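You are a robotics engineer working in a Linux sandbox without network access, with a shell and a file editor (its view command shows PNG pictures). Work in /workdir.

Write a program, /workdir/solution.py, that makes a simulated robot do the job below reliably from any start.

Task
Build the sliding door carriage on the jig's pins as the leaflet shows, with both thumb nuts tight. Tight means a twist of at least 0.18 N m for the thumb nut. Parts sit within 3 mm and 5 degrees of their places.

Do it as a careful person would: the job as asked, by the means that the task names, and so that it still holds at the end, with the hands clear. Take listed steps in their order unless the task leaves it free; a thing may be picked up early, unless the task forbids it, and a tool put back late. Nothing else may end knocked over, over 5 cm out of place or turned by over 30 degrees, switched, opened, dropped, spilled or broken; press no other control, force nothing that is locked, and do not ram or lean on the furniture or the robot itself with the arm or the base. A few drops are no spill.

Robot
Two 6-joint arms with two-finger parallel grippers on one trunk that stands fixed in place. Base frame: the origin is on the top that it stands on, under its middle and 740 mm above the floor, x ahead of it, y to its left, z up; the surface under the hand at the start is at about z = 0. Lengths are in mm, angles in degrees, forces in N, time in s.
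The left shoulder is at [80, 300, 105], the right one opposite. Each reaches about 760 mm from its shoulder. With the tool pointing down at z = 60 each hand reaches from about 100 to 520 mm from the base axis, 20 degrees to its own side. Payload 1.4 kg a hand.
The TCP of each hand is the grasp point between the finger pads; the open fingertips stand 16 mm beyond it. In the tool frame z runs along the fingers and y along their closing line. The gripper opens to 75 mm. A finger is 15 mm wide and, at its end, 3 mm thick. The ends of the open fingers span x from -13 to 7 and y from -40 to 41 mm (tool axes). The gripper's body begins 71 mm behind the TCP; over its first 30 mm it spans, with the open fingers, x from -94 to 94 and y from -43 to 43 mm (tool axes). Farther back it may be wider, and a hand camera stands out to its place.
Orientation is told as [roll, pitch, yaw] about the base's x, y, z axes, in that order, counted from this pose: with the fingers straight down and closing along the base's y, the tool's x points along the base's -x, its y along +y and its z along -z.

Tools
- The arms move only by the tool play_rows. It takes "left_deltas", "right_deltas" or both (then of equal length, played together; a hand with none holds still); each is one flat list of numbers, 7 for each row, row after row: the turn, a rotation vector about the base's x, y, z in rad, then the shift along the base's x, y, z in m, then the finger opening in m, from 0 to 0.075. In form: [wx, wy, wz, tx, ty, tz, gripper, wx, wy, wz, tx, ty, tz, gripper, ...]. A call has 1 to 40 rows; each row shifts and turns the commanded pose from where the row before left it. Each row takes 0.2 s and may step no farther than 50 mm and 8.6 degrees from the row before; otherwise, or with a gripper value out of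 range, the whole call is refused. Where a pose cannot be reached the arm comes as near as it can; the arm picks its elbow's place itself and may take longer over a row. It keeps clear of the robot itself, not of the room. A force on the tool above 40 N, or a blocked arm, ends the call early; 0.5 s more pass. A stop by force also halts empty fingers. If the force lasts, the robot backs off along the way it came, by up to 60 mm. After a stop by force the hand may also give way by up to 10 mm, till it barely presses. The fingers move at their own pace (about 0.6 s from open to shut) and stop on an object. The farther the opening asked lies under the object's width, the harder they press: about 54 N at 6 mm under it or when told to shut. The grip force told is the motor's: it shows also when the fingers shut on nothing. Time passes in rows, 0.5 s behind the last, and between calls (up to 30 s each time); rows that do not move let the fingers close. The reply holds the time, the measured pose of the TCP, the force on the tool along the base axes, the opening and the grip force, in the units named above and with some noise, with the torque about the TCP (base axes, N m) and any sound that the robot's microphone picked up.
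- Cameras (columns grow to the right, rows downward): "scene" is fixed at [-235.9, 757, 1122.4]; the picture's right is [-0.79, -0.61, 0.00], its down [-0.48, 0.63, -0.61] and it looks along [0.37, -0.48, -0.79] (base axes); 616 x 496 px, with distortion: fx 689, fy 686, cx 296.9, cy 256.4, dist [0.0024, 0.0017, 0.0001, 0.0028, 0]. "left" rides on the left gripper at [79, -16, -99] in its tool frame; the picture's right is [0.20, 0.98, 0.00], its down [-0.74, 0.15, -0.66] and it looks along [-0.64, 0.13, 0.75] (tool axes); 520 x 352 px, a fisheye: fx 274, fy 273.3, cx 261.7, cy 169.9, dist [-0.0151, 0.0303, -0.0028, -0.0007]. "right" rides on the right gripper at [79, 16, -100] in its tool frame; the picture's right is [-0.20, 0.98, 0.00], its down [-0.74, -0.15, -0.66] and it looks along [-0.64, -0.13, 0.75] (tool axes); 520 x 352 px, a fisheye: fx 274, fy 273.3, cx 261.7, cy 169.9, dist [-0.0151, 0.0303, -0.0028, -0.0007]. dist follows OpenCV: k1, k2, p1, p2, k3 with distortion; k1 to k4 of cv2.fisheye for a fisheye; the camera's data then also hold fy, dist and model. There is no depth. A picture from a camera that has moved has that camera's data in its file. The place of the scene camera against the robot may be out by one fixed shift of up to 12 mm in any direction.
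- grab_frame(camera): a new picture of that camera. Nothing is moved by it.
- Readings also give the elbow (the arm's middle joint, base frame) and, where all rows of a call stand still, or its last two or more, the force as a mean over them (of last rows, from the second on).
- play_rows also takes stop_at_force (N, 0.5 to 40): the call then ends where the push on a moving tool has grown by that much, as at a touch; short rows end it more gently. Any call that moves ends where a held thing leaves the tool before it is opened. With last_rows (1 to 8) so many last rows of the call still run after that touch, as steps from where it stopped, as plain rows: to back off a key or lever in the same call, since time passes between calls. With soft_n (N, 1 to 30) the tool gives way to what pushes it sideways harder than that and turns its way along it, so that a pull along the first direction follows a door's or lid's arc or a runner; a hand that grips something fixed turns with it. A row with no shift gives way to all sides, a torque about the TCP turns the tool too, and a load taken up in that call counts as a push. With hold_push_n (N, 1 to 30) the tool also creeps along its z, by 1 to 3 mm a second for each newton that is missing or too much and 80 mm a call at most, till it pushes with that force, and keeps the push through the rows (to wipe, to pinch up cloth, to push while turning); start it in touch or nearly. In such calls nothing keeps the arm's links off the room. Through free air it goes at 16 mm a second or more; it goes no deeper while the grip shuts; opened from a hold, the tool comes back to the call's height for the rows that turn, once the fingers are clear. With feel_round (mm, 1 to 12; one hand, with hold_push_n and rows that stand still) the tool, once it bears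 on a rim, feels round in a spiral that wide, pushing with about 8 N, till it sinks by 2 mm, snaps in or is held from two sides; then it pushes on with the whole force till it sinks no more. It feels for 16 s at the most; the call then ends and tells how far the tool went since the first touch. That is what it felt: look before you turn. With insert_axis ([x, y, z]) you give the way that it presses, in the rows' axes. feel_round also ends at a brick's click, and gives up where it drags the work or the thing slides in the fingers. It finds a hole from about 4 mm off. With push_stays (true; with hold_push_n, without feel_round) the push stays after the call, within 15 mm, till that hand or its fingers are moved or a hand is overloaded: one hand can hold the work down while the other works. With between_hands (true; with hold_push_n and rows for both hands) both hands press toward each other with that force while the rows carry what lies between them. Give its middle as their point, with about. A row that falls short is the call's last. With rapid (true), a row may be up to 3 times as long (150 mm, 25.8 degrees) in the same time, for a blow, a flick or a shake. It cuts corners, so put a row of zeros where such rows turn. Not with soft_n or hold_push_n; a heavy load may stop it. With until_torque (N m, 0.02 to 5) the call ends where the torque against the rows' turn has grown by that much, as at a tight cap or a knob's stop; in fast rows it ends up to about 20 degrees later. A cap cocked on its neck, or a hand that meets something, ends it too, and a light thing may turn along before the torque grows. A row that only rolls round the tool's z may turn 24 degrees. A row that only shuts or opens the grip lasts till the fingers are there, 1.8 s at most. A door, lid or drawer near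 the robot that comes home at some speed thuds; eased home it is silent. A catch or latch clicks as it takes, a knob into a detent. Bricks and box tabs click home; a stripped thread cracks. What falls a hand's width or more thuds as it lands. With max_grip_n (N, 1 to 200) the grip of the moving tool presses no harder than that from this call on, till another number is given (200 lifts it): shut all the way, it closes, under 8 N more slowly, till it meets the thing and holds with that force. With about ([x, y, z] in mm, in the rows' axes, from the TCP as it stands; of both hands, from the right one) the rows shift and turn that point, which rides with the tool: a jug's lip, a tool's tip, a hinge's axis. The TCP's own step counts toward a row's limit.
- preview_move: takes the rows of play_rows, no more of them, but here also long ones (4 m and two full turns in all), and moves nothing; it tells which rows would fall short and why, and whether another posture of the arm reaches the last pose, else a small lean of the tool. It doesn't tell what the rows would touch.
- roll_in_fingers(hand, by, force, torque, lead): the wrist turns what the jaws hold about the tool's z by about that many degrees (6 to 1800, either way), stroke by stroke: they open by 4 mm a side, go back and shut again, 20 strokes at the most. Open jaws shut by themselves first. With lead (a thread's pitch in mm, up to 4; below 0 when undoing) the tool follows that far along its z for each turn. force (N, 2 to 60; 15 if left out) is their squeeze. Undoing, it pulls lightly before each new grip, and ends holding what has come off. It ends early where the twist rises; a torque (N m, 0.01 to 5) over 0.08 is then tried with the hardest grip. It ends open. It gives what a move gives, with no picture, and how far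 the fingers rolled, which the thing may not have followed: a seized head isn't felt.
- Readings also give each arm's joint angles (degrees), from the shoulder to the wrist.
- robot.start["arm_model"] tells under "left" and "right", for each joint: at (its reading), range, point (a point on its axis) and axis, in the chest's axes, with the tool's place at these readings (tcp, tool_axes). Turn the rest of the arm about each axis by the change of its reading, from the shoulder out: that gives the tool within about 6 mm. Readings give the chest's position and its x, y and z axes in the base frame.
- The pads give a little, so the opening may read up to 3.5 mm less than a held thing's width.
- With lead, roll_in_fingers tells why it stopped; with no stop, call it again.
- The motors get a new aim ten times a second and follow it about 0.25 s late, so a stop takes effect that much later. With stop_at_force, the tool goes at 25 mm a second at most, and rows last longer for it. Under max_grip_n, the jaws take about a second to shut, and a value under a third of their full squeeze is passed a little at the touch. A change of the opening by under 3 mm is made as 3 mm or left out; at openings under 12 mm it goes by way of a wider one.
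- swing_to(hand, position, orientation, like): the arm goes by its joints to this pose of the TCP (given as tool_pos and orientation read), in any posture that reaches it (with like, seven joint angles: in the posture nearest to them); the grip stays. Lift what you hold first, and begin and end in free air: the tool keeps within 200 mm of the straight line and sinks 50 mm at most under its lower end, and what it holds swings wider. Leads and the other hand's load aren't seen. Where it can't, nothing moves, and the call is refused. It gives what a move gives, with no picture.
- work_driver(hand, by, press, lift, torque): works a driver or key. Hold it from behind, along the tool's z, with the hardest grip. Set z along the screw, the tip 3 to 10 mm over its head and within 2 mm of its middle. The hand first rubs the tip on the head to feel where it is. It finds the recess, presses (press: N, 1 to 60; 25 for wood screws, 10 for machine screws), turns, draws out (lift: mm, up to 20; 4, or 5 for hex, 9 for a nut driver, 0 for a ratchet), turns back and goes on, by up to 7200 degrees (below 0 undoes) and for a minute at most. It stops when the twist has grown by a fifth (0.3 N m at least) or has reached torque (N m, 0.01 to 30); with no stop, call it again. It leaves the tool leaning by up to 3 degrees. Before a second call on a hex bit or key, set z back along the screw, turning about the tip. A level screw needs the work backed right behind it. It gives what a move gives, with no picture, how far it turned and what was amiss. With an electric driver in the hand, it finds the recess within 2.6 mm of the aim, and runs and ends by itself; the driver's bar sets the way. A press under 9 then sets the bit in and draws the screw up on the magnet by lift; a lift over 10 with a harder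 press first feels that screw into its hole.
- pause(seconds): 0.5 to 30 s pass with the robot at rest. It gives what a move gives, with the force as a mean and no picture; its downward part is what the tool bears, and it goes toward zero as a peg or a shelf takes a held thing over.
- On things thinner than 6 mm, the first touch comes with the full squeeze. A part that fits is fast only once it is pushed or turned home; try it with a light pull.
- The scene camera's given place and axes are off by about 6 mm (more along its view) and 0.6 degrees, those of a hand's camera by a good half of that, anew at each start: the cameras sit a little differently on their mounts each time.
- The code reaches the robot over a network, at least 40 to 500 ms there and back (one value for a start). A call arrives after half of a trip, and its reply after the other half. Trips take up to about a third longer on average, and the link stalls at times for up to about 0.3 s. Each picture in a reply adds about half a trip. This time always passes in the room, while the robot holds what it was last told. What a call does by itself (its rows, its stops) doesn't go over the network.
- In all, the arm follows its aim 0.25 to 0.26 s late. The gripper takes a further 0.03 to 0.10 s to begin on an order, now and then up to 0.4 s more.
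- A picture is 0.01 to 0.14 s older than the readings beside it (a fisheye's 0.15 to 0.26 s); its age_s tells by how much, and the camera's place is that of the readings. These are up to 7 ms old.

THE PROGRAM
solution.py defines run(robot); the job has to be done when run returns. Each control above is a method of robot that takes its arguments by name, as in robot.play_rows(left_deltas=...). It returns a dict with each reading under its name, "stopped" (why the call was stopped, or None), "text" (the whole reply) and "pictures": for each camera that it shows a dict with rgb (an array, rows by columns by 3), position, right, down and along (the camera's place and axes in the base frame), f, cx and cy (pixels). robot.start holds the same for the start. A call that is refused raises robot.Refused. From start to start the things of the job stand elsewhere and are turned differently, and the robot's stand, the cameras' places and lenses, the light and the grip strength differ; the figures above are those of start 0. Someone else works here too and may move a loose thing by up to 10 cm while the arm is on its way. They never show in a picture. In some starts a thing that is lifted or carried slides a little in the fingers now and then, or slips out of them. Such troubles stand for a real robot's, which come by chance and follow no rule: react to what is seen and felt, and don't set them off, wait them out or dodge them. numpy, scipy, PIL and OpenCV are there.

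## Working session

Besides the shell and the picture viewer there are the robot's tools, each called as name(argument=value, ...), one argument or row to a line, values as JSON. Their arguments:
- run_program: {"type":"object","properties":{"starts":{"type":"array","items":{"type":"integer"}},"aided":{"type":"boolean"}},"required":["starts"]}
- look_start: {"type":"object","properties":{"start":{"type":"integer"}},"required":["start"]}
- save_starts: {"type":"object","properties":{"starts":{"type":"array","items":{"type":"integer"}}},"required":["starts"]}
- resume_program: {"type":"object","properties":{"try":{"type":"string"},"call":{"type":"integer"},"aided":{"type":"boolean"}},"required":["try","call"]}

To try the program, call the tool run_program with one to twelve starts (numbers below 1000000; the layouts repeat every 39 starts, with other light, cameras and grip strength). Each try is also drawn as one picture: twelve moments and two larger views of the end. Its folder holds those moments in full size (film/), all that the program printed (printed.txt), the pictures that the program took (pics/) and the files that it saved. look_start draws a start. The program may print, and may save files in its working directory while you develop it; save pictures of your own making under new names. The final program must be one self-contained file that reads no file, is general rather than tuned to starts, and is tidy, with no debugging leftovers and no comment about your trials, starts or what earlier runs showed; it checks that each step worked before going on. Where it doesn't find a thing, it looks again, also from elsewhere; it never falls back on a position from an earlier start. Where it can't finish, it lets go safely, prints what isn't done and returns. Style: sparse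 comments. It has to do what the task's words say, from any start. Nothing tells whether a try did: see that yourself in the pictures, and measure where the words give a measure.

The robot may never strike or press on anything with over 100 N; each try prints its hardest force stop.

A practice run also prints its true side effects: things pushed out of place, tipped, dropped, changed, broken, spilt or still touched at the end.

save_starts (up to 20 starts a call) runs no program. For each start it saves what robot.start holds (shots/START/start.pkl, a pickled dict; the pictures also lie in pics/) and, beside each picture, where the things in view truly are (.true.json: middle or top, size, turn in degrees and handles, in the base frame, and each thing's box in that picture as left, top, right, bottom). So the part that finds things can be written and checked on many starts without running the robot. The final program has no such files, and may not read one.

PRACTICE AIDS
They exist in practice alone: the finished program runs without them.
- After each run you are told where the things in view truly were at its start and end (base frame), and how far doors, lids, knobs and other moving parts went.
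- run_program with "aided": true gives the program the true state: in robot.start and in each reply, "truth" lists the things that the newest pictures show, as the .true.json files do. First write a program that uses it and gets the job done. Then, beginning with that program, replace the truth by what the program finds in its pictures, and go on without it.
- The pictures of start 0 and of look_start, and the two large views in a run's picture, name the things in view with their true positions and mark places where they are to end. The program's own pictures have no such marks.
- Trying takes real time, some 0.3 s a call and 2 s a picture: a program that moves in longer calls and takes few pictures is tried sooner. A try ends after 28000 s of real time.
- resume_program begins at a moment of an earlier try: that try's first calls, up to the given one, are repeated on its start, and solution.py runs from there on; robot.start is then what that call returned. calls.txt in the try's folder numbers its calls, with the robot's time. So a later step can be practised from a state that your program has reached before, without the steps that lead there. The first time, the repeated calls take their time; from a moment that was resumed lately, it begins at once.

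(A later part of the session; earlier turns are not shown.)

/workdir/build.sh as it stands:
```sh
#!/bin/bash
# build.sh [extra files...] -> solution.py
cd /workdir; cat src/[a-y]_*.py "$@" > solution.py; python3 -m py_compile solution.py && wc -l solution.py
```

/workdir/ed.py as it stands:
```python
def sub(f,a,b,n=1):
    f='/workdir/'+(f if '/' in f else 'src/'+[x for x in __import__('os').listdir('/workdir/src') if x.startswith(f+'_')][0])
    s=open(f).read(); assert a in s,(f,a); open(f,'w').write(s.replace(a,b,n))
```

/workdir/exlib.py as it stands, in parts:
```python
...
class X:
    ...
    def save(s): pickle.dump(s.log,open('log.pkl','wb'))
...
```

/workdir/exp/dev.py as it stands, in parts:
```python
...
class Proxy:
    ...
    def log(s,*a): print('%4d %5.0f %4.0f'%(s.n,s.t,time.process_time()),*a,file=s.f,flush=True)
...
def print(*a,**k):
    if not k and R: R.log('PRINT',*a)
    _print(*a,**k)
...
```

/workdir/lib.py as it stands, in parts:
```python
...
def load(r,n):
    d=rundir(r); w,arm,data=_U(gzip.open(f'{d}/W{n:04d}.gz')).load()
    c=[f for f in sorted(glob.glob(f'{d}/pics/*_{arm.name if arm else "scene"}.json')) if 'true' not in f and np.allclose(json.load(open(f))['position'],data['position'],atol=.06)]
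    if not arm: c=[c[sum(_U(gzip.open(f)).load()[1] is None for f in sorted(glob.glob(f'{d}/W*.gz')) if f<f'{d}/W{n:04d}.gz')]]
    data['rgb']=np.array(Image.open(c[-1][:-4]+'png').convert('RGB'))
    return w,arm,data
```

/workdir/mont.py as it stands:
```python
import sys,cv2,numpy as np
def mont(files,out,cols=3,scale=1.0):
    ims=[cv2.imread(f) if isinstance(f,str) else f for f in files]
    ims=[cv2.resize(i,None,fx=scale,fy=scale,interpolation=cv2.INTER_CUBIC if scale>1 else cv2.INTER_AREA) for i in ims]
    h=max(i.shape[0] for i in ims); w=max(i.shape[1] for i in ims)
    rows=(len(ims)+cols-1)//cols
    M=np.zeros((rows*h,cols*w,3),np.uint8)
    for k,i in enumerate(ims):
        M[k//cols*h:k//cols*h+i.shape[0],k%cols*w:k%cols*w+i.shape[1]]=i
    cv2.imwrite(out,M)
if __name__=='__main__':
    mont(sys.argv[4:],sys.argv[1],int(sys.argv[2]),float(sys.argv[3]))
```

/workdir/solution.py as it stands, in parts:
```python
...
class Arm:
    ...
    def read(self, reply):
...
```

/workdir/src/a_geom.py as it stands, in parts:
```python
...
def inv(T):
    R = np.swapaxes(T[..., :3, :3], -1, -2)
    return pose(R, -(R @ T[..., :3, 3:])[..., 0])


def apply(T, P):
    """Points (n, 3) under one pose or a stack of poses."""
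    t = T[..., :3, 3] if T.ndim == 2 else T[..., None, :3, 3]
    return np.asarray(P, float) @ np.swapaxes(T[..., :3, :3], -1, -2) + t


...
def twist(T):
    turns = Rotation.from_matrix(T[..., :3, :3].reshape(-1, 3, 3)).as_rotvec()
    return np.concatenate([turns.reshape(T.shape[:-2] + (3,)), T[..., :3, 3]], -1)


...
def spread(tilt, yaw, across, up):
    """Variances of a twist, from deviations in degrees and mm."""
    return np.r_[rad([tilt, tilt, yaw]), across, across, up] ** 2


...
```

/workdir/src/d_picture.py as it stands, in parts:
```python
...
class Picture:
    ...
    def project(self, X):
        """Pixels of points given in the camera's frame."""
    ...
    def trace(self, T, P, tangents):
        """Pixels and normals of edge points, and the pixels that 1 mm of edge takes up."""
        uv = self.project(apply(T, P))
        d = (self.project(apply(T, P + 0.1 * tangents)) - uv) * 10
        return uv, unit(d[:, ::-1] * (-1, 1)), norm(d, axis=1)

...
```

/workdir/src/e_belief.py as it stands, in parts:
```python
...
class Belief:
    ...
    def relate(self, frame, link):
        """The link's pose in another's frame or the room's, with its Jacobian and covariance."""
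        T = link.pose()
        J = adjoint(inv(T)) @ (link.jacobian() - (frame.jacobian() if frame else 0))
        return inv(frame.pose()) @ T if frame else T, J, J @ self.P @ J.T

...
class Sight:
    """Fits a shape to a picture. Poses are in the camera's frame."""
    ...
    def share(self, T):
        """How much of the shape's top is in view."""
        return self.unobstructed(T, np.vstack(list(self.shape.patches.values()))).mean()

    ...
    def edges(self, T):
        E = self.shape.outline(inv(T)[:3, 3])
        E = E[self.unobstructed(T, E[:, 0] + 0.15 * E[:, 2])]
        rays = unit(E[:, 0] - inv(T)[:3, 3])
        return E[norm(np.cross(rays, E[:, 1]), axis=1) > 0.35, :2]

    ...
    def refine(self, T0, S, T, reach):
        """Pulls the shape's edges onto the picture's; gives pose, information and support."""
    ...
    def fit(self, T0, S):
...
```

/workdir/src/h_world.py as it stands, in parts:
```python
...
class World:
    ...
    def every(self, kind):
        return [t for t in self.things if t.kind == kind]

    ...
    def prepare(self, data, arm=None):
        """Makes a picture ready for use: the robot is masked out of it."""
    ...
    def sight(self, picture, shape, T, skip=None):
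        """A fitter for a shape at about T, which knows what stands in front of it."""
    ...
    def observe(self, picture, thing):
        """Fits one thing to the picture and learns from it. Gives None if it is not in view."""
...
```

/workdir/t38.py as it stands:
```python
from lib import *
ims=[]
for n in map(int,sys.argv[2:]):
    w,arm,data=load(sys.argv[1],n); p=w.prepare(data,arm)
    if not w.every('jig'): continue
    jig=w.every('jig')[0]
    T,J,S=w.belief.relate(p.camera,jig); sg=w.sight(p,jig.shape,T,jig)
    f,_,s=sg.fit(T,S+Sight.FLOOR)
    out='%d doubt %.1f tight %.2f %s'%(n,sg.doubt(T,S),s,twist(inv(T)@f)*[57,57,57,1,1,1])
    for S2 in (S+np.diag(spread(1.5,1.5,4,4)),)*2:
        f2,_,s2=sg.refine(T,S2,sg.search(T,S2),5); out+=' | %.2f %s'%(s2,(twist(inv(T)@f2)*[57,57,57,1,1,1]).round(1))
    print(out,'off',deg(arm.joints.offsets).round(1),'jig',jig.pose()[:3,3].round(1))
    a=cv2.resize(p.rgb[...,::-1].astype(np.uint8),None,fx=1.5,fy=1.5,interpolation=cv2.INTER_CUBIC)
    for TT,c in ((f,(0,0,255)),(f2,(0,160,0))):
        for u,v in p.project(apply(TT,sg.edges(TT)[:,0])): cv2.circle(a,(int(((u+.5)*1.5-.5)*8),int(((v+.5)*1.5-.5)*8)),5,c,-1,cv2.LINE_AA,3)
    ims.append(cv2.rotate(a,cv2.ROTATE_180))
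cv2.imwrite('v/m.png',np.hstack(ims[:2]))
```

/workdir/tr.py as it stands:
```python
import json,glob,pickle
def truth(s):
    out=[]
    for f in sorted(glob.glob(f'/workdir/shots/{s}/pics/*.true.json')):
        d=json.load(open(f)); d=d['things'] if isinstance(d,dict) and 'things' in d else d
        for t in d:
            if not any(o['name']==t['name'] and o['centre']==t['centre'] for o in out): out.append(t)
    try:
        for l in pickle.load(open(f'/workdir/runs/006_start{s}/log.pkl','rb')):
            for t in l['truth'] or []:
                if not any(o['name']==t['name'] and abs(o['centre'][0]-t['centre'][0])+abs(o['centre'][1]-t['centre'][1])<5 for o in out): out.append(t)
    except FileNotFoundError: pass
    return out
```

```bash
cd /workdir && grep -E "CHECK|plan|strokes|PRINT" runs/023_start30/log.txt | sed -E 's/ +/ /g' | awk '{k=$4$5$7; if(k!=l)print; l=k}' | cut -c1-120 | grep -v plant | head -40; grep -B9 -A12 PRINT runs/023_start28/log.txt | grep -v ' at \[' | sed -E 's/ +/ /g' | cut -c1-150
```

```text
 114 221 23 CHECKPOINT frame
 114 221 24 plan frame 1.82 left [242.7 352.3 7. ] tilt 12 w52/68 RELAY [359. 453. 0.]
 196 335 27 CHECKPOINT bush
 268 468 37 plan bush 0.24 right [196.5 -14.7 -0. ] tilt 0 w14/30 seat [43. 0. 8.]
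 389 679 49 plan bush 0.98 right [ 457.7 -120.7 -0. ] tilt 0 w14/24 seat [-43. 0. 8.]
 431 740 52 CHECKPOINT wheel
 431 740 53 plan wheel 0.19 right [ 407.8 -218.9 -0.1] tilt 0 w44/60 seat [43. 0. 10.]
 474 796 57 plan wheel 0.28 left [348.2 141.2 0. ] tilt 0 w44/54 seat [-43. 0. 10.]
 526 869 60 CHECKPOINT block
 526 869 60 plan block 1.68 right [ 350.1 -351. 0.1] tilt 0 w26/42 RELAY [176. -96. 0.]
 608 988 64 CHECKPOINT wiper
 608 988 65 plan wiper 0.42 left [410.7 269.3 0.1] tilt 0 w34/50 seat [-77. 0. 8.]
 654 1060 67 CHECKPOINT buffer
 654 1060 67 plan buffer 0.49 right [ 530.1 -331.4 0. ] tilt 0 w34/50 seat [77. 0. 8.]
 706 1140 69 CHECKPOINT bar
 706 1140 69 plan bar 0.28 right [ 294.1 -132.6 0.2] tilt 0 w8/24 seat [ 0. 0. 27.]
 750 1193 71 CHECKPOINT nut
 750 1193 72 plan nut 0.14 right [162.8 71. 0. ] tilt 0 w28/44 seat [43. 0. 38.]
 791 1249 76 plan nut 0.79 left [503.8 46.6 -0.1] tilt 0 w28/44 seat [-43. 0. 38.]
 835 1319 78 CHECKPOINT tighten
 835 1319 78 CHECKPOINT nut
 835 1319 81 strokes right 238 tilt 0
 996 1635 84 CHECKPOINT tighten
 996 1635 84 CHECKPOINT nut
 996 1635 86 strokes left 238 tilt 0
1157 1947 90 CHECKPOINT tighten
1157 1947 90 CHECKPOINT nut
1157 1947 93 strokes right 238 tilt 0
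 388 450 33 CHECKPOINT buffer
 388 450 34 plan buffer 1.01 right [418.7 -88.5 0. ] tilt 16 w34/50 seat [77. 0. 8.]
 395 465 34 look r buf:0.93 res:0.67 
 395 465 34 plan buffer 0.83 right [418.9 -88.2 0. ] tilt 16 w34/50 seat [77. 0. 8.]
 399 469 34 look r buf:0.95 res:0.68 
 404 474 34 descended [ 0.2 0.07 -0.07] [ 0.31 0.32 -2.56]
 405 475 34 grip 26.0 -> 33.3 [-0.7 -1.2 0. ] 56.3
 409 479 34 SLID buffer [ 0.03 -5.38 0.04] [-0.69 -0.03 2.47]
 409 479 34 look r buf:0.96 res:0.65 held [ 0.07 -5.53 0.05 -0.92 -0.07 2.71]
 409 479 34 PRINT Mishap while fitting the buffer: it cannot be set down as it is held
 411 487 35 home
 417 493 35 homed -0.0
 418 494 35 grip 50.3 -> 50.2 [-1.3 -1. -0.7] 0.0
 419 497 35 PUT buffer [411.54 -68.57 0. ] tilt 0.0 yaw -150.0
 420 498 35 plan buffer 0.75 right [411.5 -68.6 0. ] tilt 16 w34/50 seat [77. 0. 8.]
 424 502 35 look r jig:0.90 fra:0.82 blo:0.77 buf:0.97 whe:0.88 whe:0.80 lea:0.94 
```

```bash
cd /workdir && export OMP_NUM_THREADS=1 OPENBLAS_NUM_THREADS=1; python3 - <<'E'
import json,glob,numpy as np
for s in range(39):
    th={}
    for f in glob.glob(f'/workdir/shots/{s}/pics/*true*'):
        t=json.load(open(f))
        for x in (t if isinstance(t,list) else t['things']): th[tuple(x['centre'])]=x['name']
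    o=[(n,c,round(min(np.hypot(c[0]-60,c[1]-300),np.hypot(c[0]-60,c[1]+300)))) for c,n in th.items() if 'leaf' not in n and 'carton' not in n]
    o=[x for x in o if x[2]>570 or x[2]<130]
    if o: print(s,len(th),o)
E
grep -E "plan |PRINT|plant (bush|wheel)" runs/020_start38/log.txt | sed -E 's/ +/ /g' | cut -c1-130 | head -14; ls runs/020_start38/cp*
```

```text
0 13 [('axle bush', (640.0, 270.0, 10.0), 581)]
2 12 [('axle bush', (176.0, 278.0, 10.0), 118)]
23 13 [('thumb nut', (186.0, 301.0, 8.0), 126)]
25 12 [('axle bush', (608.0, 88.0, 10.0), 588), ('grooved door wheel', (653.0, -179.0, 8.0), 605)]
27 12 [('track wiper', (160.0, 296.0, 9.0), 100)]
34 11 [('grooved door wheel', (161.0, -222.0, 8.0), 128)]
37 12 [('axle bush', (147.0, 255.0, 10.0), 98), ('thumb nut', (589.0, -1.0, 8.0), 608)]
38 12 [('axle bush', (702.0, 125.0, 10.0), 665), ('grooved door wheel', (761.0, -47.0, 8.0), 745)]
 0 0 7 plant bush [209. -35. -0.] 0 ?
 0 0 7 plant bush [702. 130. 0.] 0 ?
 7 18 8 plant wheel [328. 92. -0.] 0 
 7 18 8 plant wheel [760. -44. -0.] -0 ?
 65 143 34 plan frame 0.65 left [439.3 91.2 0.3] tilt 16 w52/68 seat [ 0. -11. 18.]
 68 150 34 plan frame 0.50 left [439.5 91. 0.2] tilt 16 w52/68 seat [ 0. -11. 18.]
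 101 186 37 plan bush 0.17 right [211.5 -36.9 -0. ] tilt 0 w14/30 seat [43. 0. 8.]
 106 198 38 plan bush 0.07 right [211.5 -36.9 -0. ] tilt 0 w14/30 seat [43. 0. 8.]
 136 229 40 plan bush 4.20 left [701.9 127.8 0. ] tilt 45 w14/30 seat [-43. 0. 8.]
 141 242 42 plan bush none
 141 242 42 PRINT Mishap while fitting the bush: it is not found within reach
 273 560 89 plan bush none
 273 560 89 PRINT Mishap while fitting the bush: it is not found within reach
 274 560 90 plant bush [701. 128. 0.] -0 ?
runs/020_start38/cp_101.gz
runs/020_start38/cp_65.gz
```

View /workdir/runs/020_start38/L0000.jpg

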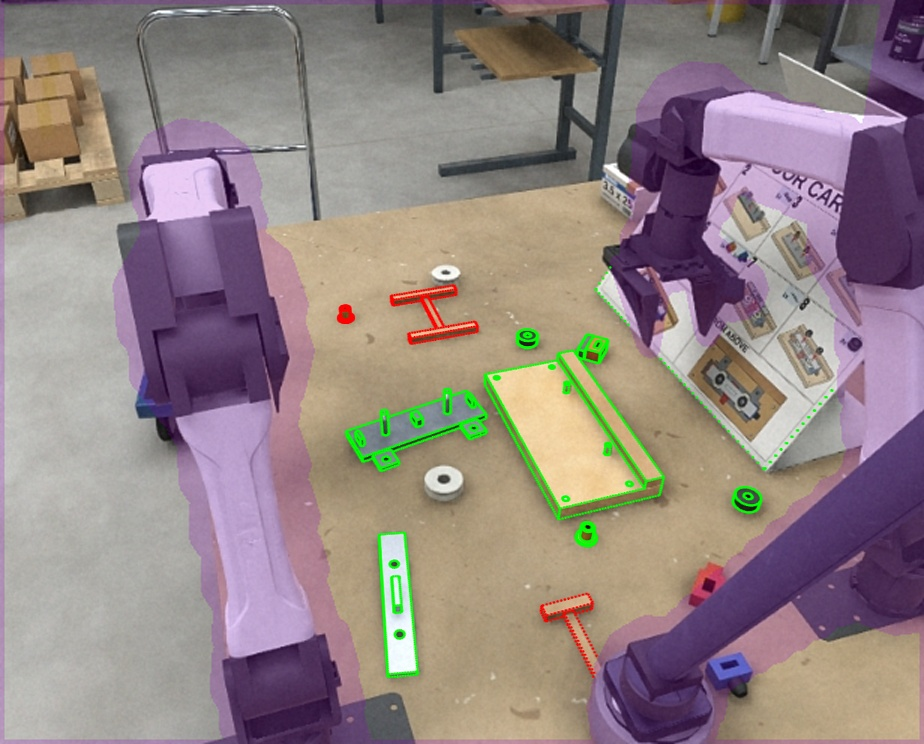

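```bash
cd /workdir && ./build.sh exp/dev.py && python3 -c "import ast;ast.parse(open('solution.py').read())"
```

```text
2145 solution.py
```

run_program(
  starts=[26,31,32,33,34,35,36,41],
)

```text
start 26: the program ran to its end; ended at 1453 s after 939 calls; force stops 0; side effects: none; picture: runs/024_start26/film.png
truly, at the start (base frame, mm): carriage frame middle [191.0, 419.0, 22.0], turned -11.0 degrees; axle bush middle [425.0, 22.0, 10.0], turned -53.0 degrees; grooved door wheel middle [98.0, 84.0, 8.0], turned -172.0 degrees; axle bush middle [352.0, -177.0, 10.0], turned -43.0 degrees; grooved door wheel middle [189.0, 26.0, 8.0], turned 154.0 degrees; anti-jump block middle [377.0, -351.0, 9.0], turned 160.0 degrees; end buffer middle [444.0, -179.0, 9.0], turned -131.0 degrees; track wiper middle [483.0, 316.0, 9.0], turned 61.0 degrees; cover bar middle [252.0, -272.0, 19.0], turned -170.0 degrees; thumb nut middle [293.0, 126.0, 8.0], turned 92.0 degrees; thumb nut middle [476.0, -433.0, 8.0], turned -168.0 degrees; leaflet middle [617.0, 51.0, 133.0], turned -95.0 degrees; taped screw carton middle [700.0, 510.0, 30.0], turned -84.0 degrees
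truly, at the end (base frame, mm): carriage frame middle [332.0, -30.0, 40.0], turned -90.0 degrees; grooved door wheel middle [319.0, -73.0, 36.0], turned 142.0 degrees; grooved door wheel middle [321.0, 13.0, 36.0], turned -162.0 degrees; anti-jump block middle [311.0, -29.0, 35.0], turned -91.0 degrees; end buffer middle [319.0, -115.0, 35.0], turned -91.0 degrees; track wiper middle [321.0, 54.0, 35.0], turned -91.0 degrees; cover bar middle [320.0, -29.0, 53.0], turned 90.0 degrees; thumb nut middle [320.0, 13.0, 58.0], turned 19.0 degrees; thumb nut middle [320.0, -72.0, 58.0], turned -119.0 degrees
Mishap while fitting the wheel: something is under the fingers

start 31: the program ran to its end; ended at 1440 s after 931 calls; force stops 0; side effects: none; picture: runs/024_start31/film.png
truly, at the start (base frame, mm): carriage frame middle [179.0, 45.0, 22.0], turned -147.0 degrees; axle bush middle [477.0, 420.0, 10.0], turned -73.0 degrees; grooved door wheel middle [324.0, 521.0, 8.0], turned -109.0 degrees; axle bush middle [430.0, -90.0, 10.0], turned 149.0 degrees; grooved door wheel middle [495.0, -201.0, 8.0], turned -87.0 degrees; anti-jump block middle [332.0, -201.0, 9.0], turned -16.0 degrees; end buffer middle [353.0, -115.0, 9.0], turned 42.0 degrees; track wiper middle [264.0, 214.0, 9.0], turned -160.0 degrees; cover bar middle [311.0, -352.0, 9.0], turned 80.0 degrees; thumb nut middle [442.0, 297.0, 8.0], turned -153.0 degrees; thumb nut middle [197.0, -193.0, 8.0], turned 34.0 degrees; leaflet middle [642.0, 132.0, 133.0], turned -87.0 degrees
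truly, at the end (base frame, mm): carriage frame middle [382.0, 71.0, 40.0], turned -90.0 degrees; grooved door wheel middle [370.0, 115.0, 36.0], turned 161.0 degrees; grooved door wheel middle [369.0, 28.0, 36.0], turned -57.0 degrees; anti-jump block middle [361.0, 71.0, 35.0], turned -90.0 degrees; end buffer middle [370.0, -15.0, 35.0], turned -90.0 degrees; track wiper middle [370.0, 154.0, 35.0], turned -91.0 degrees; cover bar middle [370.0, 71.0, 53.0], turned -90.0 degrees; thumb nut middle [370.0, 114.0, 58.0], turned 154.0 degrees; thumb nut middle [370.0, 28.0, 58.0], turned -57.0 degrees

start 32: the program ran to its end; ended at 1570 s after 924 calls; force stops 0; side effects: none; picture: runs/024_start32/film.png
truly, at the start (base frame, mm): carriage frame middle [318.0, 406.0, 30.0], turned -125.0 degrees; axle bush middle [294.0, 165.0, 10.0], turned -165.0 degrees; grooved door wheel middle [160.0, 116.0, 8.0], turned -36.0 degrees; axle bush middle [197.0, 36.0, 10.0], turned -112.0 degrees; grooved door wheel middle [285.0, -51.0, 8.0], turned -57.0 degrees; anti-jump block middle [375.0, -148.0, 9.0], turned 32.0 degrees; end buffer middle [350.0, -230.0, 9.0], turned -83.0 degrees; track wiper middle [581.0, 391.0, 9.0], turned 171.0 degrees; cover bar middle [214.0, -230.0, 10.0], turned -14.0 degrees; thumb nut middle [208.0, 219.0, 8.0], turned 17.0 degrees; thumb nut middle [453.0, -334.0, 8.0], turned 119.0 degrees; leaflet middle [600.0, 96.0, 133.0], turned -95.0 degrees; taped screw carton middle [750.0, 560.0, 30.0], turned -84.0 degrees
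truly, at the end (base frame, mm): carriage frame middle [382.0, 20.0, 40.0], turned -90.0 degrees; grooved door wheel middle [370.0, -23.0, 36.0], turned -37.0 degrees; grooved door wheel middle [371.0, 64.0, 36.0], turned -88.0 degrees; anti-jump block middle [361.0, 20.0, 35.0], turned -90.0 degrees; end buffer middle [370.0, -65.0, 35.0], turned -90.0 degrees; track wiper middle [371.0, 104.0, 35.0], turned -90.0 degrees; cover bar middle [370.0, 20.0, 53.0], turned -91.0 degrees; thumb nut middle [370.0, 64.0, 58.0], turned -87.0 degrees; thumb nut middle [370.0, -22.0, 58.0], turned 161.0 degrees
Mishap while fitting the bar: the right arm was stopped: stopped in row 8 (right hand): the held thing left the tool; the commanded pose is now the measured one

start 33: the program ran to its end; ended at 1356 s after 936 calls; force stops 0; side effects: none; picture: runs/024_start33/film.png
truly, at the start (base frame, mm): carriage frame middle [314.0, 387.0, 22.0], turned -18.0 degrees; axle bush middle [135.0, 152.0, 10.0], turned -128.0 degrees; grooved door wheel middle [330.0, 147.0, 8.0], turned -10.0 degrees; axle bush middle [468.0, -305.0, 10.0], turned -17.0 degrees; grooved door wheel middle [190.0, -146.0, 8.0], turned 170.0 degrees; anti-jump block middle [285.0, -340.0, 9.0], turned 144.0 degrees; end buffer middle [372.0, -376.0, 9.0], turned 139.0 degrees; track wiper middle [399.0, 139.0, 9.0], turned -66.0 degrees; cover bar middle [316.0, -215.0, 9.0], turned 174.0 degrees; thumb nut middle [501.0, 227.0, 8.0], turned 45.0 degrees; thumb nut middle [430.0, -79.0, 8.0], turned -145.0 degrees; leaflet middle [615.0, -23.0, 133.0], turned -88.0 degrees; taped screw carton middle [700.0, 510.0, 30.0], turned -84.0 degrees
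truly, at the end (base frame, mm): carriage frame middle [332.0, -30.0, 40.0], turned -90.0 degrees; grooved door wheel middle [320.0, 13.0, 36.0], turned -24.0 degrees; grooved door wheel middle [319.0, -73.0, 36.0], turned 170.0 degrees; anti-jump block middle [311.0, -30.0, 35.0], turned -90.0 degrees; track wiper middle [321.0, 53.0, 35.0], turned -90.0 degrees; cover bar middle [320.0, -31.0, 53.0], turned -91.0 degrees; thumb nut middle [320.0, 13.0, 58.0], turned -73.0 degrees; thumb nut middle [320.0, -73.0, 58.0], turned 166.0 degrees

start 34: the program ran to its end; ended at 1313 s after 954 calls; force stops 0; side effects: none; picture: runs/024_start34/film.png
truly, at the start (base frame, mm): carriage frame middle [396.0, 561.0, 22.0], turned -77.0 degrees; axle bush middle [213.0, 485.0, 10.0], turned -34.0 degrees; grooved door wheel middle [349.0, 321.0, 8.0], turned 110.0 degrees; axle bush middle [479.0, 245.0, 10.0], turned -74.0 degrees; grooved door wheel middle [161.0, -222.0, 8.0], turned -9.0 degrees; anti-jump block middle [294.0, 109.0, 9.0], turned 167.0 degrees; end buffer middle [363.0, -24.0, 9.0], turned -121.0 degrees; track wiper middle [549.0, 489.0, 9.0], turned 116.0 degrees; cover bar middle [182.0, -22.0, 9.0], turned -145.0 degrees; thumb nut middle [297.0, 244.0, 8.0], turned -65.0 degrees; thumb nut middle [539.0, -65.0, 8.0], turned 113.0 degrees
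truly, at the end (base frame, mm): carriage frame middle [382.0, 171.0, 40.0], turned -90.0 degrees; grooved door wheel middle [369.0, 128.0, 36.0], turned 3.0 degrees; grooved door wheel middle [371.0, 214.0, 36.0], turned -13.0 degrees; anti-jump block middle [361.0, 171.0, 35.0], turned -90.0 degrees; end buffer middle [369.0, 86.0, 35.0], turned -90.0 degrees; track wiper middle [371.0, 254.0, 35.0], turned -91.0 degrees; cover bar middle [370.0, 170.0, 53.0], turned -91.0 degrees; thumb nut middle [370.0, 128.0, 58.0], turned -141.0 degrees; thumb nut middle [370.0, 214.0, 58.0], turned -68.0 degrees
Mishap while fitting the wheel: no clear way for the left arm

start 35: the program ran to its end; ended at 1328 s after 887 calls; force stops 0; side effects: none; picture: runs/024_start35/film.png
truly, at the start (base frame, mm): carriage frame middle [300.0, 270.0, 32.0], turned -90.0 degrees; axle bush middle [195.0, 21.0, 10.0], turned -27.0 degrees; grooved door wheel middle [255.0, 125.0, 8.0], turned -55.0 degrees; axle bush middle [404.0, -253.0, 10.0], turned -41.0 degrees; grooved door wheel middle [122.0, -153.0, 8.0], turned 6.0 degrees; anti-jump block middle [423.0, -408.0, 9.0], turned -154.0 degrees; end buffer middle [198.0, -100.0, 9.0], turned 77.0 degrees; track wiper middle [493.0, 121.0, 9.0], turned 28.0 degrees; cover bar middle [191.0, -419.0, 9.0], turned -3.0 degrees; thumb nut middle [563.0, 152.0, 8.0], turned 88.0 degrees; thumb nut middle [288.0, -80.0, 8.0], turned -159.0 degrees; leaflet middle [640.0, -109.0, 133.0], turned -93.0 degrees
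truly, at the end (base frame, mm): carriage frame middle [382.0, -29.0, 40.0], turned -90.0 degrees; grooved door wheel middle [370.0, 13.0, 36.0], turned -71.0 degrees; grooved door wheel middle [369.0, -73.0, 36.0], turned -85.0 degrees; anti-jump block middle [361.0, -29.0, 35.0], turned -90.0 degrees; end buffer middle [369.0, -115.0, 35.0], turned -90.0 degrees; track wiper middle [371.0, 54.0, 35.0], turned -90.0 degrees; cover bar middle [370.0, -30.0, 53.0], turned 90.0 degrees; thumb nut middle [370.0, 14.0, 58.0], turned 77.0 degrees; thumb nut middle [370.0, -72.0, 58.0], turned 138.0 degrees
Mishap while fitting the frame: the left arm was stopped: stopped in row 19 (left hand): the held thing left the tool; the commanded pose is now the measured one

start 36: the program ran to its end; ended at 1266 s after 959 calls; force stops 0; side effects: none; picture: runs/024_start36/film.png
truly, at the start (base frame, mm): carriage frame middle [109.0, 524.0, 22.0], turned -13.0 degrees; axle bush middle [292.0, 308.0, 10.0], turned 92.0 degrees; grooved door wheel middle [245.0, 238.0, 8.0], turned 22.0 degrees; axle bush middle [269.0, -4.0, 10.0], turned -71.0 degrees; grooved door wheel middle [377.0, -290.0, 8.0], turned 66.0 degrees; anti-jump block middle [485.0, -126.0, 9.0], turned -141.0 degrees; end buffer middle [480.0, -251.0, 9.0], turned -68.0 degrees; track wiper middle [222.0, 410.0, 9.0], turned -176.0 degrees; cover bar middle [241.0, -108.0, 11.0], turned -21.0 degrees; thumb nut middle [473.0, 306.0, 8.0], turned 95.0 degrees; thumb nut middle [285.0, 115.0, 8.0], turned 39.0 degrees; leaflet middle [639.0, 172.0, 133.0], turned -81.0 degrees
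truly, at the end (base frame, mm): carriage frame middle [382.0, 170.0, 40.0], turned -90.0 degrees; grooved door wheel middle [369.0, 128.0, 36.0], turned -9.0 degrees; grooved door wheel middle [370.0, 213.0, 36.0], turned 154.0 degrees; anti-jump block middle [361.0, 171.0, 35.0], turned -91.0 degrees; end buffer middle [369.0, 85.0, 35.0], turned -91.0 degrees; track wiper middle [371.0, 254.0, 35.0], turned -91.0 degrees; cover bar middle [370.0, 171.0, 53.0], turned -91.0 degrees; thumb nut middle [370.0, 213.0, 58.0], turned -55.0 degrees; thumb nut middle [370.0, 127.0, 58.0], turned 25.0 degrees
Mishap while fitting the nut: something is under the fingers

start 41: the program ran to its end; ended at 1389 s after 908 calls; force stops 0; side effects: none; picture: runs/024_start41/film.png
truly, at the start (base frame, mm): carriage frame middle [161.0, 649.0, 22.0], turned 115.0 degrees; axle bush middle [176.0, 278.0, 10.0], turned -34.0 degrees; grooved door wheel middle [574.0, 505.0, 8.0], turned -53.0 degrees; axle bush middle [437.0, 118.0, 10.0], turned -69.0 degrees; grooved door wheel middle [482.0, 248.0, 8.0], turned 83.0 degrees; anti-jump block middle [360.0, 31.0, 9.0], turned -95.0 degrees; end buffer middle [456.0, -38.0, 9.0], turned -89.0 degrees; track wiper middle [270.0, 369.0, 9.0], turned 85.0 degrees; cover bar middle [153.0, 2.0, 9.0], turned -150.0 degrees; thumb nut middle [461.0, 376.0, 8.0], turned 170.0 degrees; thumb nut middle [291.0, 190.0, 8.0], turned 0.0 degrees; leaflet middle [663.0, 187.0, 133.0], turned -78.0 degrees
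truly, at the end (base frame, mm): carriage frame middle [382.0, 270.0, 40.0], turned -90.0 degrees; grooved door wheel middle [370.0, 313.0, 36.0], turned -39.0 degrees; grooved door wheel middle [369.0, 228.0, 36.0], turned 37.0 degrees; anti-jump block middle [361.0, 271.0, 35.0], turned -91.0 degrees; end buffer middle [369.0, 185.0, 35.0], turned -91.0 degrees; track wiper middle [371.0, 354.0, 35.0], turned -91.0 degrees; cover bar middle [370.0, 271.0, 53.0], turned -90.0 degrees; thumb nut middle [370.0, 228.0, 58.0], turned 74.0 degrees; thumb nut middle [370.0, 314.0, 58.0], turned 35.0 degrees
```

```bash
cd /workdir; for s in 26 36; do grep -B5 -A4 PRINT runs/024_start$s/log.txt | sed -E 's/ +/ /g' | cut -c1-150; done; grep -c REFIT runs/024_*/log.txt | tr '\n' ' '; grep "REFIT jig" runs/024_*/log.txt | cut -c1-120; python3 -c "
from PIL import Image
a=Image.open('runs/024_start33/film.png'); print(a.size); w,h=a.size; a.crop((0,int(h*.55),w,h)).save('v/m.png')"
```

```text
 238 341 41 plan wheel 0.10 right [186.2 32.2 -0. ] tilt 0 w44/60 seat [-43. 0. 10.]
 242 346 41 REFIT jig [ 1.62 -0. 0. ] [-2.95 5.97 -3.51]
 242 346 41 REFIT frame [-1.3 0.86 0.87] [-2.74 -4.39 3.53]
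 242 346 41 look r jig:0.79 fra:0.84 whe:0.86 whe:0.31 bus:0.59 lea:0.96 
 245 351 41 descended [0.04 0.37 0.24] [-0.12 -0.54 8.06]
 245 351 41 PRINT Mishap while fitting the wheel: something is under the fingers
 246 354 42 plan wheel 0.24 right [186.1 32.2 -0. ] tilt 0 w44/60 seat [-43. 0. 10.]
 250 360 42 REFIT jig [-1.41 0.54 0.09] [-2.62 -6.97 6.01]
 250 360 42 REFIT frame [ 1.11 -0.33 -0.32] [ 2.36 5.14 -4.07]
 250 360 43 look r jig:0.88 fra:0.80 bar:0.87 blo:0.74 wip:0.42 buf:0.66 whe:0.92 nut:0.35 bus:0.68 res:0.77 
 553 638 52 plan nut 0.28 left [477.3 302.8 -0.1] tilt 0 w28/38 seat [-43. 0. 38.]
 557 643 53 look l jig:0.76 fra:0.83 bar:0.76 blo:0.78 wip:0.89 whe:0.91 nut:0.54 
 557 643 53 plan nut 0.20 left [477.5 303. -0.1] tilt 0 w28/38 seat [-43. 0. 38.]
 561 647 53 look l jig:0.81 fra:0.79 bar:0.57 wip:0.88 nut:0.71 
 565 651 54 descended [ 0.09 -0.51 -0.04] [ 0.13 -0.95 3.13]
 565 651 54 PRINT Mishap while fitting the nut: something is under the fingers
 566 654 54 plan nut 0.32 left [477.6 303.1 -0.2] tilt 0 w28/44 seat [-43. 0. 38.]
 570 661 54 look l wip:0.91 nut:0.77 res:0.65 
 570 661 55 plan nut 0.19 left [477.8 303.6 -0.2] tilt 0 w28/44 seat [-43. 0. 38.]
 574 665 55 look l wip:0.91 nut:0.60 res:0.55 
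runs/024_start26/log.txt:10 runs/024_start31/log.txt:5 runs/024_start32/log.txt:4 runs/024_start33/log.txt:6 runs/024_start34/log.txt:4 runs/024_start35/log.txt:4 runs/024_start36/log.txt:0 runs/024_start41/log.txt:2 runs/024_start26/log.txt: 184   277   33   REFIT jig [ 1.5  -0.04  0.01] [-2.71  5.6  -3.24]
runs/024_start26/log.txt: 213   313   38   REFIT jig [-0.43  0.01 -0.35] [ 1.41 -2.36  1.84]
runs/024_start26/log.txt: 242   346   41   REFIT jig [ 1.62 -0.    0.  ] [-2.95  5.97 -3.51]
runs/024_start26/log.txt: 250   360   42   REFIT jig [-1.41  0.54  0.09] [-2.62 -6.97  6.01]
runs/024_start31/log.txt: 111   178   19   REFIT jig [-0.29  0.2  -0.05] [ 0.5  -2.21  0.56]
runs/024_start31/log.txt: 363   495   35   REFIT jig [ 1.37  0.18 -0.06] [ 1.53  4.93 -4.94]
runs/024_start31/log.txt: 367   500   36   REFIT jig [ 1.47  0.01 -0.12] [ 1.81  5.67 -3.51]
runs/024_start32/log.txt: 420   641   41   REFIT jig [-0.8   0.12  0.04] [-1.39 -0.39 -0.41]
runs/024_start33/log.txt: 132   191   19   REFIT jig [-0.07 -0.1   0.14] [ 0.52 -1.58  0.97]
runs/024_start33/log.txt: 258   337   30   REFIT jig [-0.48  0.16 -0.04] [-0.35 -1.61  0.07]
runs/024_start34/log.txt:  78   121   17   REFIT jig [-1.93 -0.22 -0.01] [ 0.02  0.54 -0.3 ]
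(1280, 1000)
```

View /workdir/v/m.png

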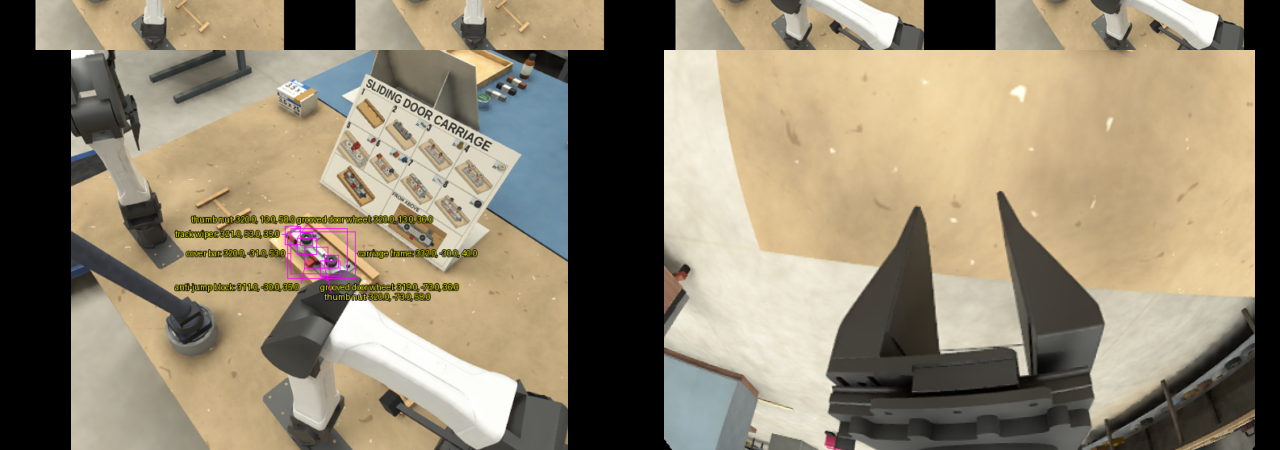

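```bash
cd /workdir && export OMP_NUM_THREADS=1 OPENBLAS_NUM_THREADS=1; grep -E "PUT buffer|buf:" runs/024_start33/log.txt | tail -2 | cut -c1-150; python3 t38.py 024_start26 242 184 213 250 | cut -c1-130; cp v/m.png v/m1.png;  python3 t38.py 024_start31 363 111 367| cut -c1-130; python3 t38.py 024_start33 132 258 | cut -c1-130; python3 t38.py 024_start34 78 | cut -c1-130; python3 t38.py 024_start32 420 | cut -c1-130
```

```text
 920  1332   68 look r jig:0.85 fra:0.85 bar:0.67 blo:0.78 wip:0.70 buf:0.70 nut:0.80 nut:0.78 res:0.78 
 933  1345   68 look r jig:0.84 fra:0.79 bar:0.65 blo:0.67 wip:0.72 buf:0.79 nut:0.80 
242 doubt 1.1 tight 0.68 [ 0.08  0.    0.   -0.12  0.16  0.25] | 0.82 [ 1.6 -0.1 -0.1 -2.9  6.1 -3.6] | 0.82 [ 1.7 -0.  -0.1  0.8 
184 doubt 1.0 tight 0.66 [ 0.07 -0.02  0.03 -0.15  0.21  0.25] | 0.82 [ 1.5 -0.   0.  -2.7  5.6 -3.2] | 0.82 [ 1.5 -0.   0.  -2.7 
213 doubt 1.9 tight 0.65 [ 0.02  0.03 -0.34  2.25  0.3  -1.65] | 0.79 [-0.4  0.  -0.3  1.4 -2.3  1.8] | 0.79 [-0.4  0.  -0.4  1.4 
250 doubt 2.0 tight 0.62 [-0.06  0.38 -0.1   2.39  0.06  1.46] | 0.86 [-1.4  0.5  0.1 -2.6 -6.9  6. ] | 0.86 [-1.4  0.5  0.1 -2.6 
363 doubt 1.3 tight 0.69 [-0.03  0.12 -0.07 -0.18 -0.25 -1.06] | 0.83 [ 1.4  0.2 -0.   1.4  5.  -5. ] | 0.83 [ 1.4  0.2 -0.   0.7 
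111 doubt 1.2 tight 0.60 [-0.23  0.   -0.11  0.11 -1.58 -0.16] | 0.85 [-0.3  0.2 -0.   0.5 -2.2  0.6] | 0.85 [-0.3  0.2 -0.   0.5 
367 doubt 1.1 tight 0.67 [ 0.1   0.04 -0.02 -0.05 -0.01 -0.  ] | 0.89 [ 1.5  0.  -0.1  1.9  5.7 -3.5] | 0.90 [ 1.5  0.  -0.1  1.8 
132 doubt 1.1 tight 0.62 [-0.09  0.04 -0.05  0.72 -0.31 -0.14] | 0.78 [-0.1 -0.1  0.1  0.5 -1.6  1. ] | 0.78 [-0.1 -0.1  0.1  0.5 
258 doubt 1.0 tight 0.66 [-0.13 -0.08  0.08 -0.39 -0.69 -0.54] | 0.77 [-0.5  0.2 -0.  -0.3 -1.6  0.1] | 0.77 [-0.5  0.1 -0.  -0.3 
78 doubt 1.7 tight 0.82 [-0.06 -0.05 -0.07  0.17  0.47  0.12] | 0.86 [-1.7 -0.7 -0.2  0.   0.7 -0.6] | 0.86 [-1.7 -0.7 -0.2  0.   
420 doubt 1.0 tight 0.64 [-0.07 -0.01  0.03  0.51 -0.3  -0.36] | 0.82 [-0.8  0.1  0.  -1.4 -0.4 -0.4] | 0.82 [-0.8  0.1  0.  -1.4 
```

View /workdir/v/m1.png

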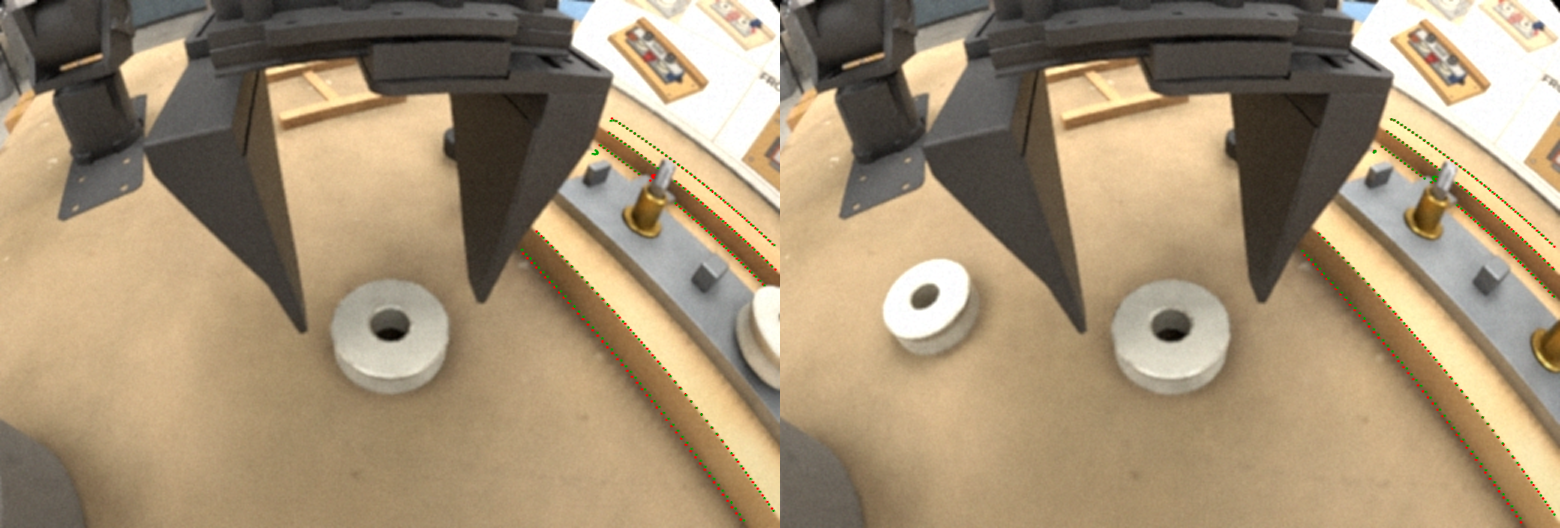

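```bash
cd /workdir && export OMP_NUM_THREADS=1 OPENBLAS_NUM_THREADS=1; python3 - <<'E'
from ed import sub
sub('e','''    def search(self, T, S):
''','''    def disparity(self, A, B):
        """By how many pixels a good part of the edges differ between two poses."""
        P, tangents = np.swapaxes(self.edges(A), 0, 1)
        uv, n, _ = self.picture.trace(A, P, tangents)
        return np.percentile(np.abs(((self.picture.project(apply(B, P)) - uv) * n).sum(1)), 85)

    def search(self, T, S):
''')
E
cat > t40.py <<'E'
from lib import *
import re
cases=[('023_start26',n,'jig') for n in (22,26,83,95,109,186,304)]+[('022_start37',538,'jig')]
for d in sorted(glob.glob('runs/024_*')):
    L=open(d+'/log.txt').read().split('\n')
    for i,l in enumerate(L):
        if 'REFIT jig' in l or 'REFIT frame' in l and 'held' not in [x for x in L[i:i+6] if ' look ' in x][0]: cases.append((d[5:],int(l.split()[0]),l.split()[4]))
for r,n,k in cases:
    w,arm,data=load(r,n); p=w.prepare(data,arm); t=w.every(k)[0]
    if k!='jig': w.observe(p,w.every('jig')[0])
    T,J,S=w.belief.relate(p.camera,t); sg=w.sight(p,t.shape,T,t); S=S+Sight.FLOOR
    f,_,s=sg.fit(T,S); S2=S+np.diag(spread(1.5,1.5,4,4) if k=='jig' else spread(1,1.5,2.5,2.5))
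    f2,_,s2=sg.refine(T,S2,sg.search(T,S2),5)
    print(r[2:],n,k,'%.2f %.2f px %.1f share %.2f'%(s,s2,sg.disparity(f,f2),sg.share(T)),(twist(inv(T)@f2)*[57,57,57,1,1,1]).round(1))
E
python3 t40.py
```

```text
3_start26 22 jig 0.66 0.91 px 6.6 share 0.93 [-0.5 -0.7  0.1  1.1 -5.8  9.8]
3_start26 26 jig 0.58 0.89 px 6.1 share 0.70 [-0.7 -0.8 -0.3  1.1 -8.2  7.5]
3_start26 83 jig 0.47 0.96 px 7.9 share 0.28 [-0.4 -0.5 -0.2 -1.2 -4.7  7.3]
3_start26 95 jig 0.55 0.95 px 7.8 share 0.28 [-0.2 -0.8 -0.2 -1.2 -4.   6.2]
3_start26 109 jig 0.72 0.93 px 5.4 share 0.29 [-0.6 -0.9 -0.1 -1.3 -3.3  4.1]
3_start26 186 jig 0.71 0.94 px 4.9 share 0.27 [-0.5 -0.5 -0.1 -1.8 -1.2  5.3]
3_start26 304 jig 0.66 0.77 px 3.0 share 0.47 [ 0.  -0.3 -0.3  0.7 -4.   3.4]
2_start37 538 jig 0.49 0.81 px 2.6 share 0.56 [-0.6  0.   0.   1.1 -2.3 -5. ]
4_start26 184 jig 0.66 0.82 px 1.2 share 0.35 [ 1.5 -0.   0.  -2.8  5.5 -3.2]
4_start26 213 jig 0.65 0.79 px 3.0 share 0.43 [-0.4  0.  -0.4  1.4 -2.4  1.8]
4_start26 242 jig 0.68 0.82 px 1.3 share 0.35 [ 1.6 -0.1 -0.1 -2.9  6.  -3.6]
4_start26 242 frame 0.85 0.86 px 0.2 share 0.55 [ 0.2  0.1  0.  -0.5  0.3 -0.4]
4_start26 250 jig 0.62 0.86 px 3.9 share 0.36 [-1.4  0.5  0.1 -2.6 -7.   6. ]
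4_start26 250 frame 0.77 0.83 px 0.6 share 0.38 [ 0.  -0.4 -0.4 -2.2 -0.5  0.2]
4_start26 922 frame 0.65 0.84 px 1.2 share 0.28 [ 0.2 -0.1 -0.6 -1.   0.5  0.1]
4_start31 111 jig 0.60 0.85 px 0.8 share 0.61 [-0.3  0.2 -0.   0.5 -2.2  0.6]
4_start31 363 jig 0.69 0.83 px 0.9 share 0.35 [ 1.4  0.2 -0.   0.8  4.9 -4.9]
4_start31 367 jig 0.67 0.89 px 1.1 share 0.27 [ 1.4  0.  -0.1  1.9  5.6 -3.5]
4_start31 912 frame 0.66 0.78 px 0.9 share 0.21 [-0.1  0.3 -0.2 -1.4 -0.   0.8]
4_start32 245 frame 0.79 0.89 px 0.3 share 0.24 [ 0.2  0.4  0.2  0.5 -0.5  0.2]
4_start32 420 jig 0.64 0.81 px 2.7 share 0.35 [-0.8  0.1  0.  -1.4 -0.4 -0.4]
4_start32 565 frame 0.73 0.86 px 0.9 share 0.21 [-0.2  0.6  0.3 -0.8  0.6 -1. ]
4_start33 132 jig 0.62 0.78 px 1.6 share 0.46 [-0.1 -0.1  0.1  0.5 -1.6  1. ]
4_start33 258 jig 0.66 0.77 px 1.0 share 0.44 [-0.5  0.2 -0.  -0.3 -1.6  0.1]
4_start33 912 frame 0.76 0.86 px 1.3 share 0.28 [-1.1  0.1 -0.3 -0.8  0.6  1.3]
4_start34 78 jig 0.82 0.86 px 0.8 share 0.30 [-1.5 -0.8 -0.3  0.   0.7 -0.7]
4_start34 781 frame 0.68 0.85 px 1.0 share 0.21 [-0.7 -0.1 -0.7 -0.4 -0.   1.1]
4_start34 795 frame 0.69 0.86 px 1.0 share 0.24 [-1.5  0.1  0.8 -0.8  0.2  0.6]
4_start35 447 frame 0.56 0.70 px 1.6 share 0.21 [ 0.4  0.6  0.8  1.  -0.3 -1.7]
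```

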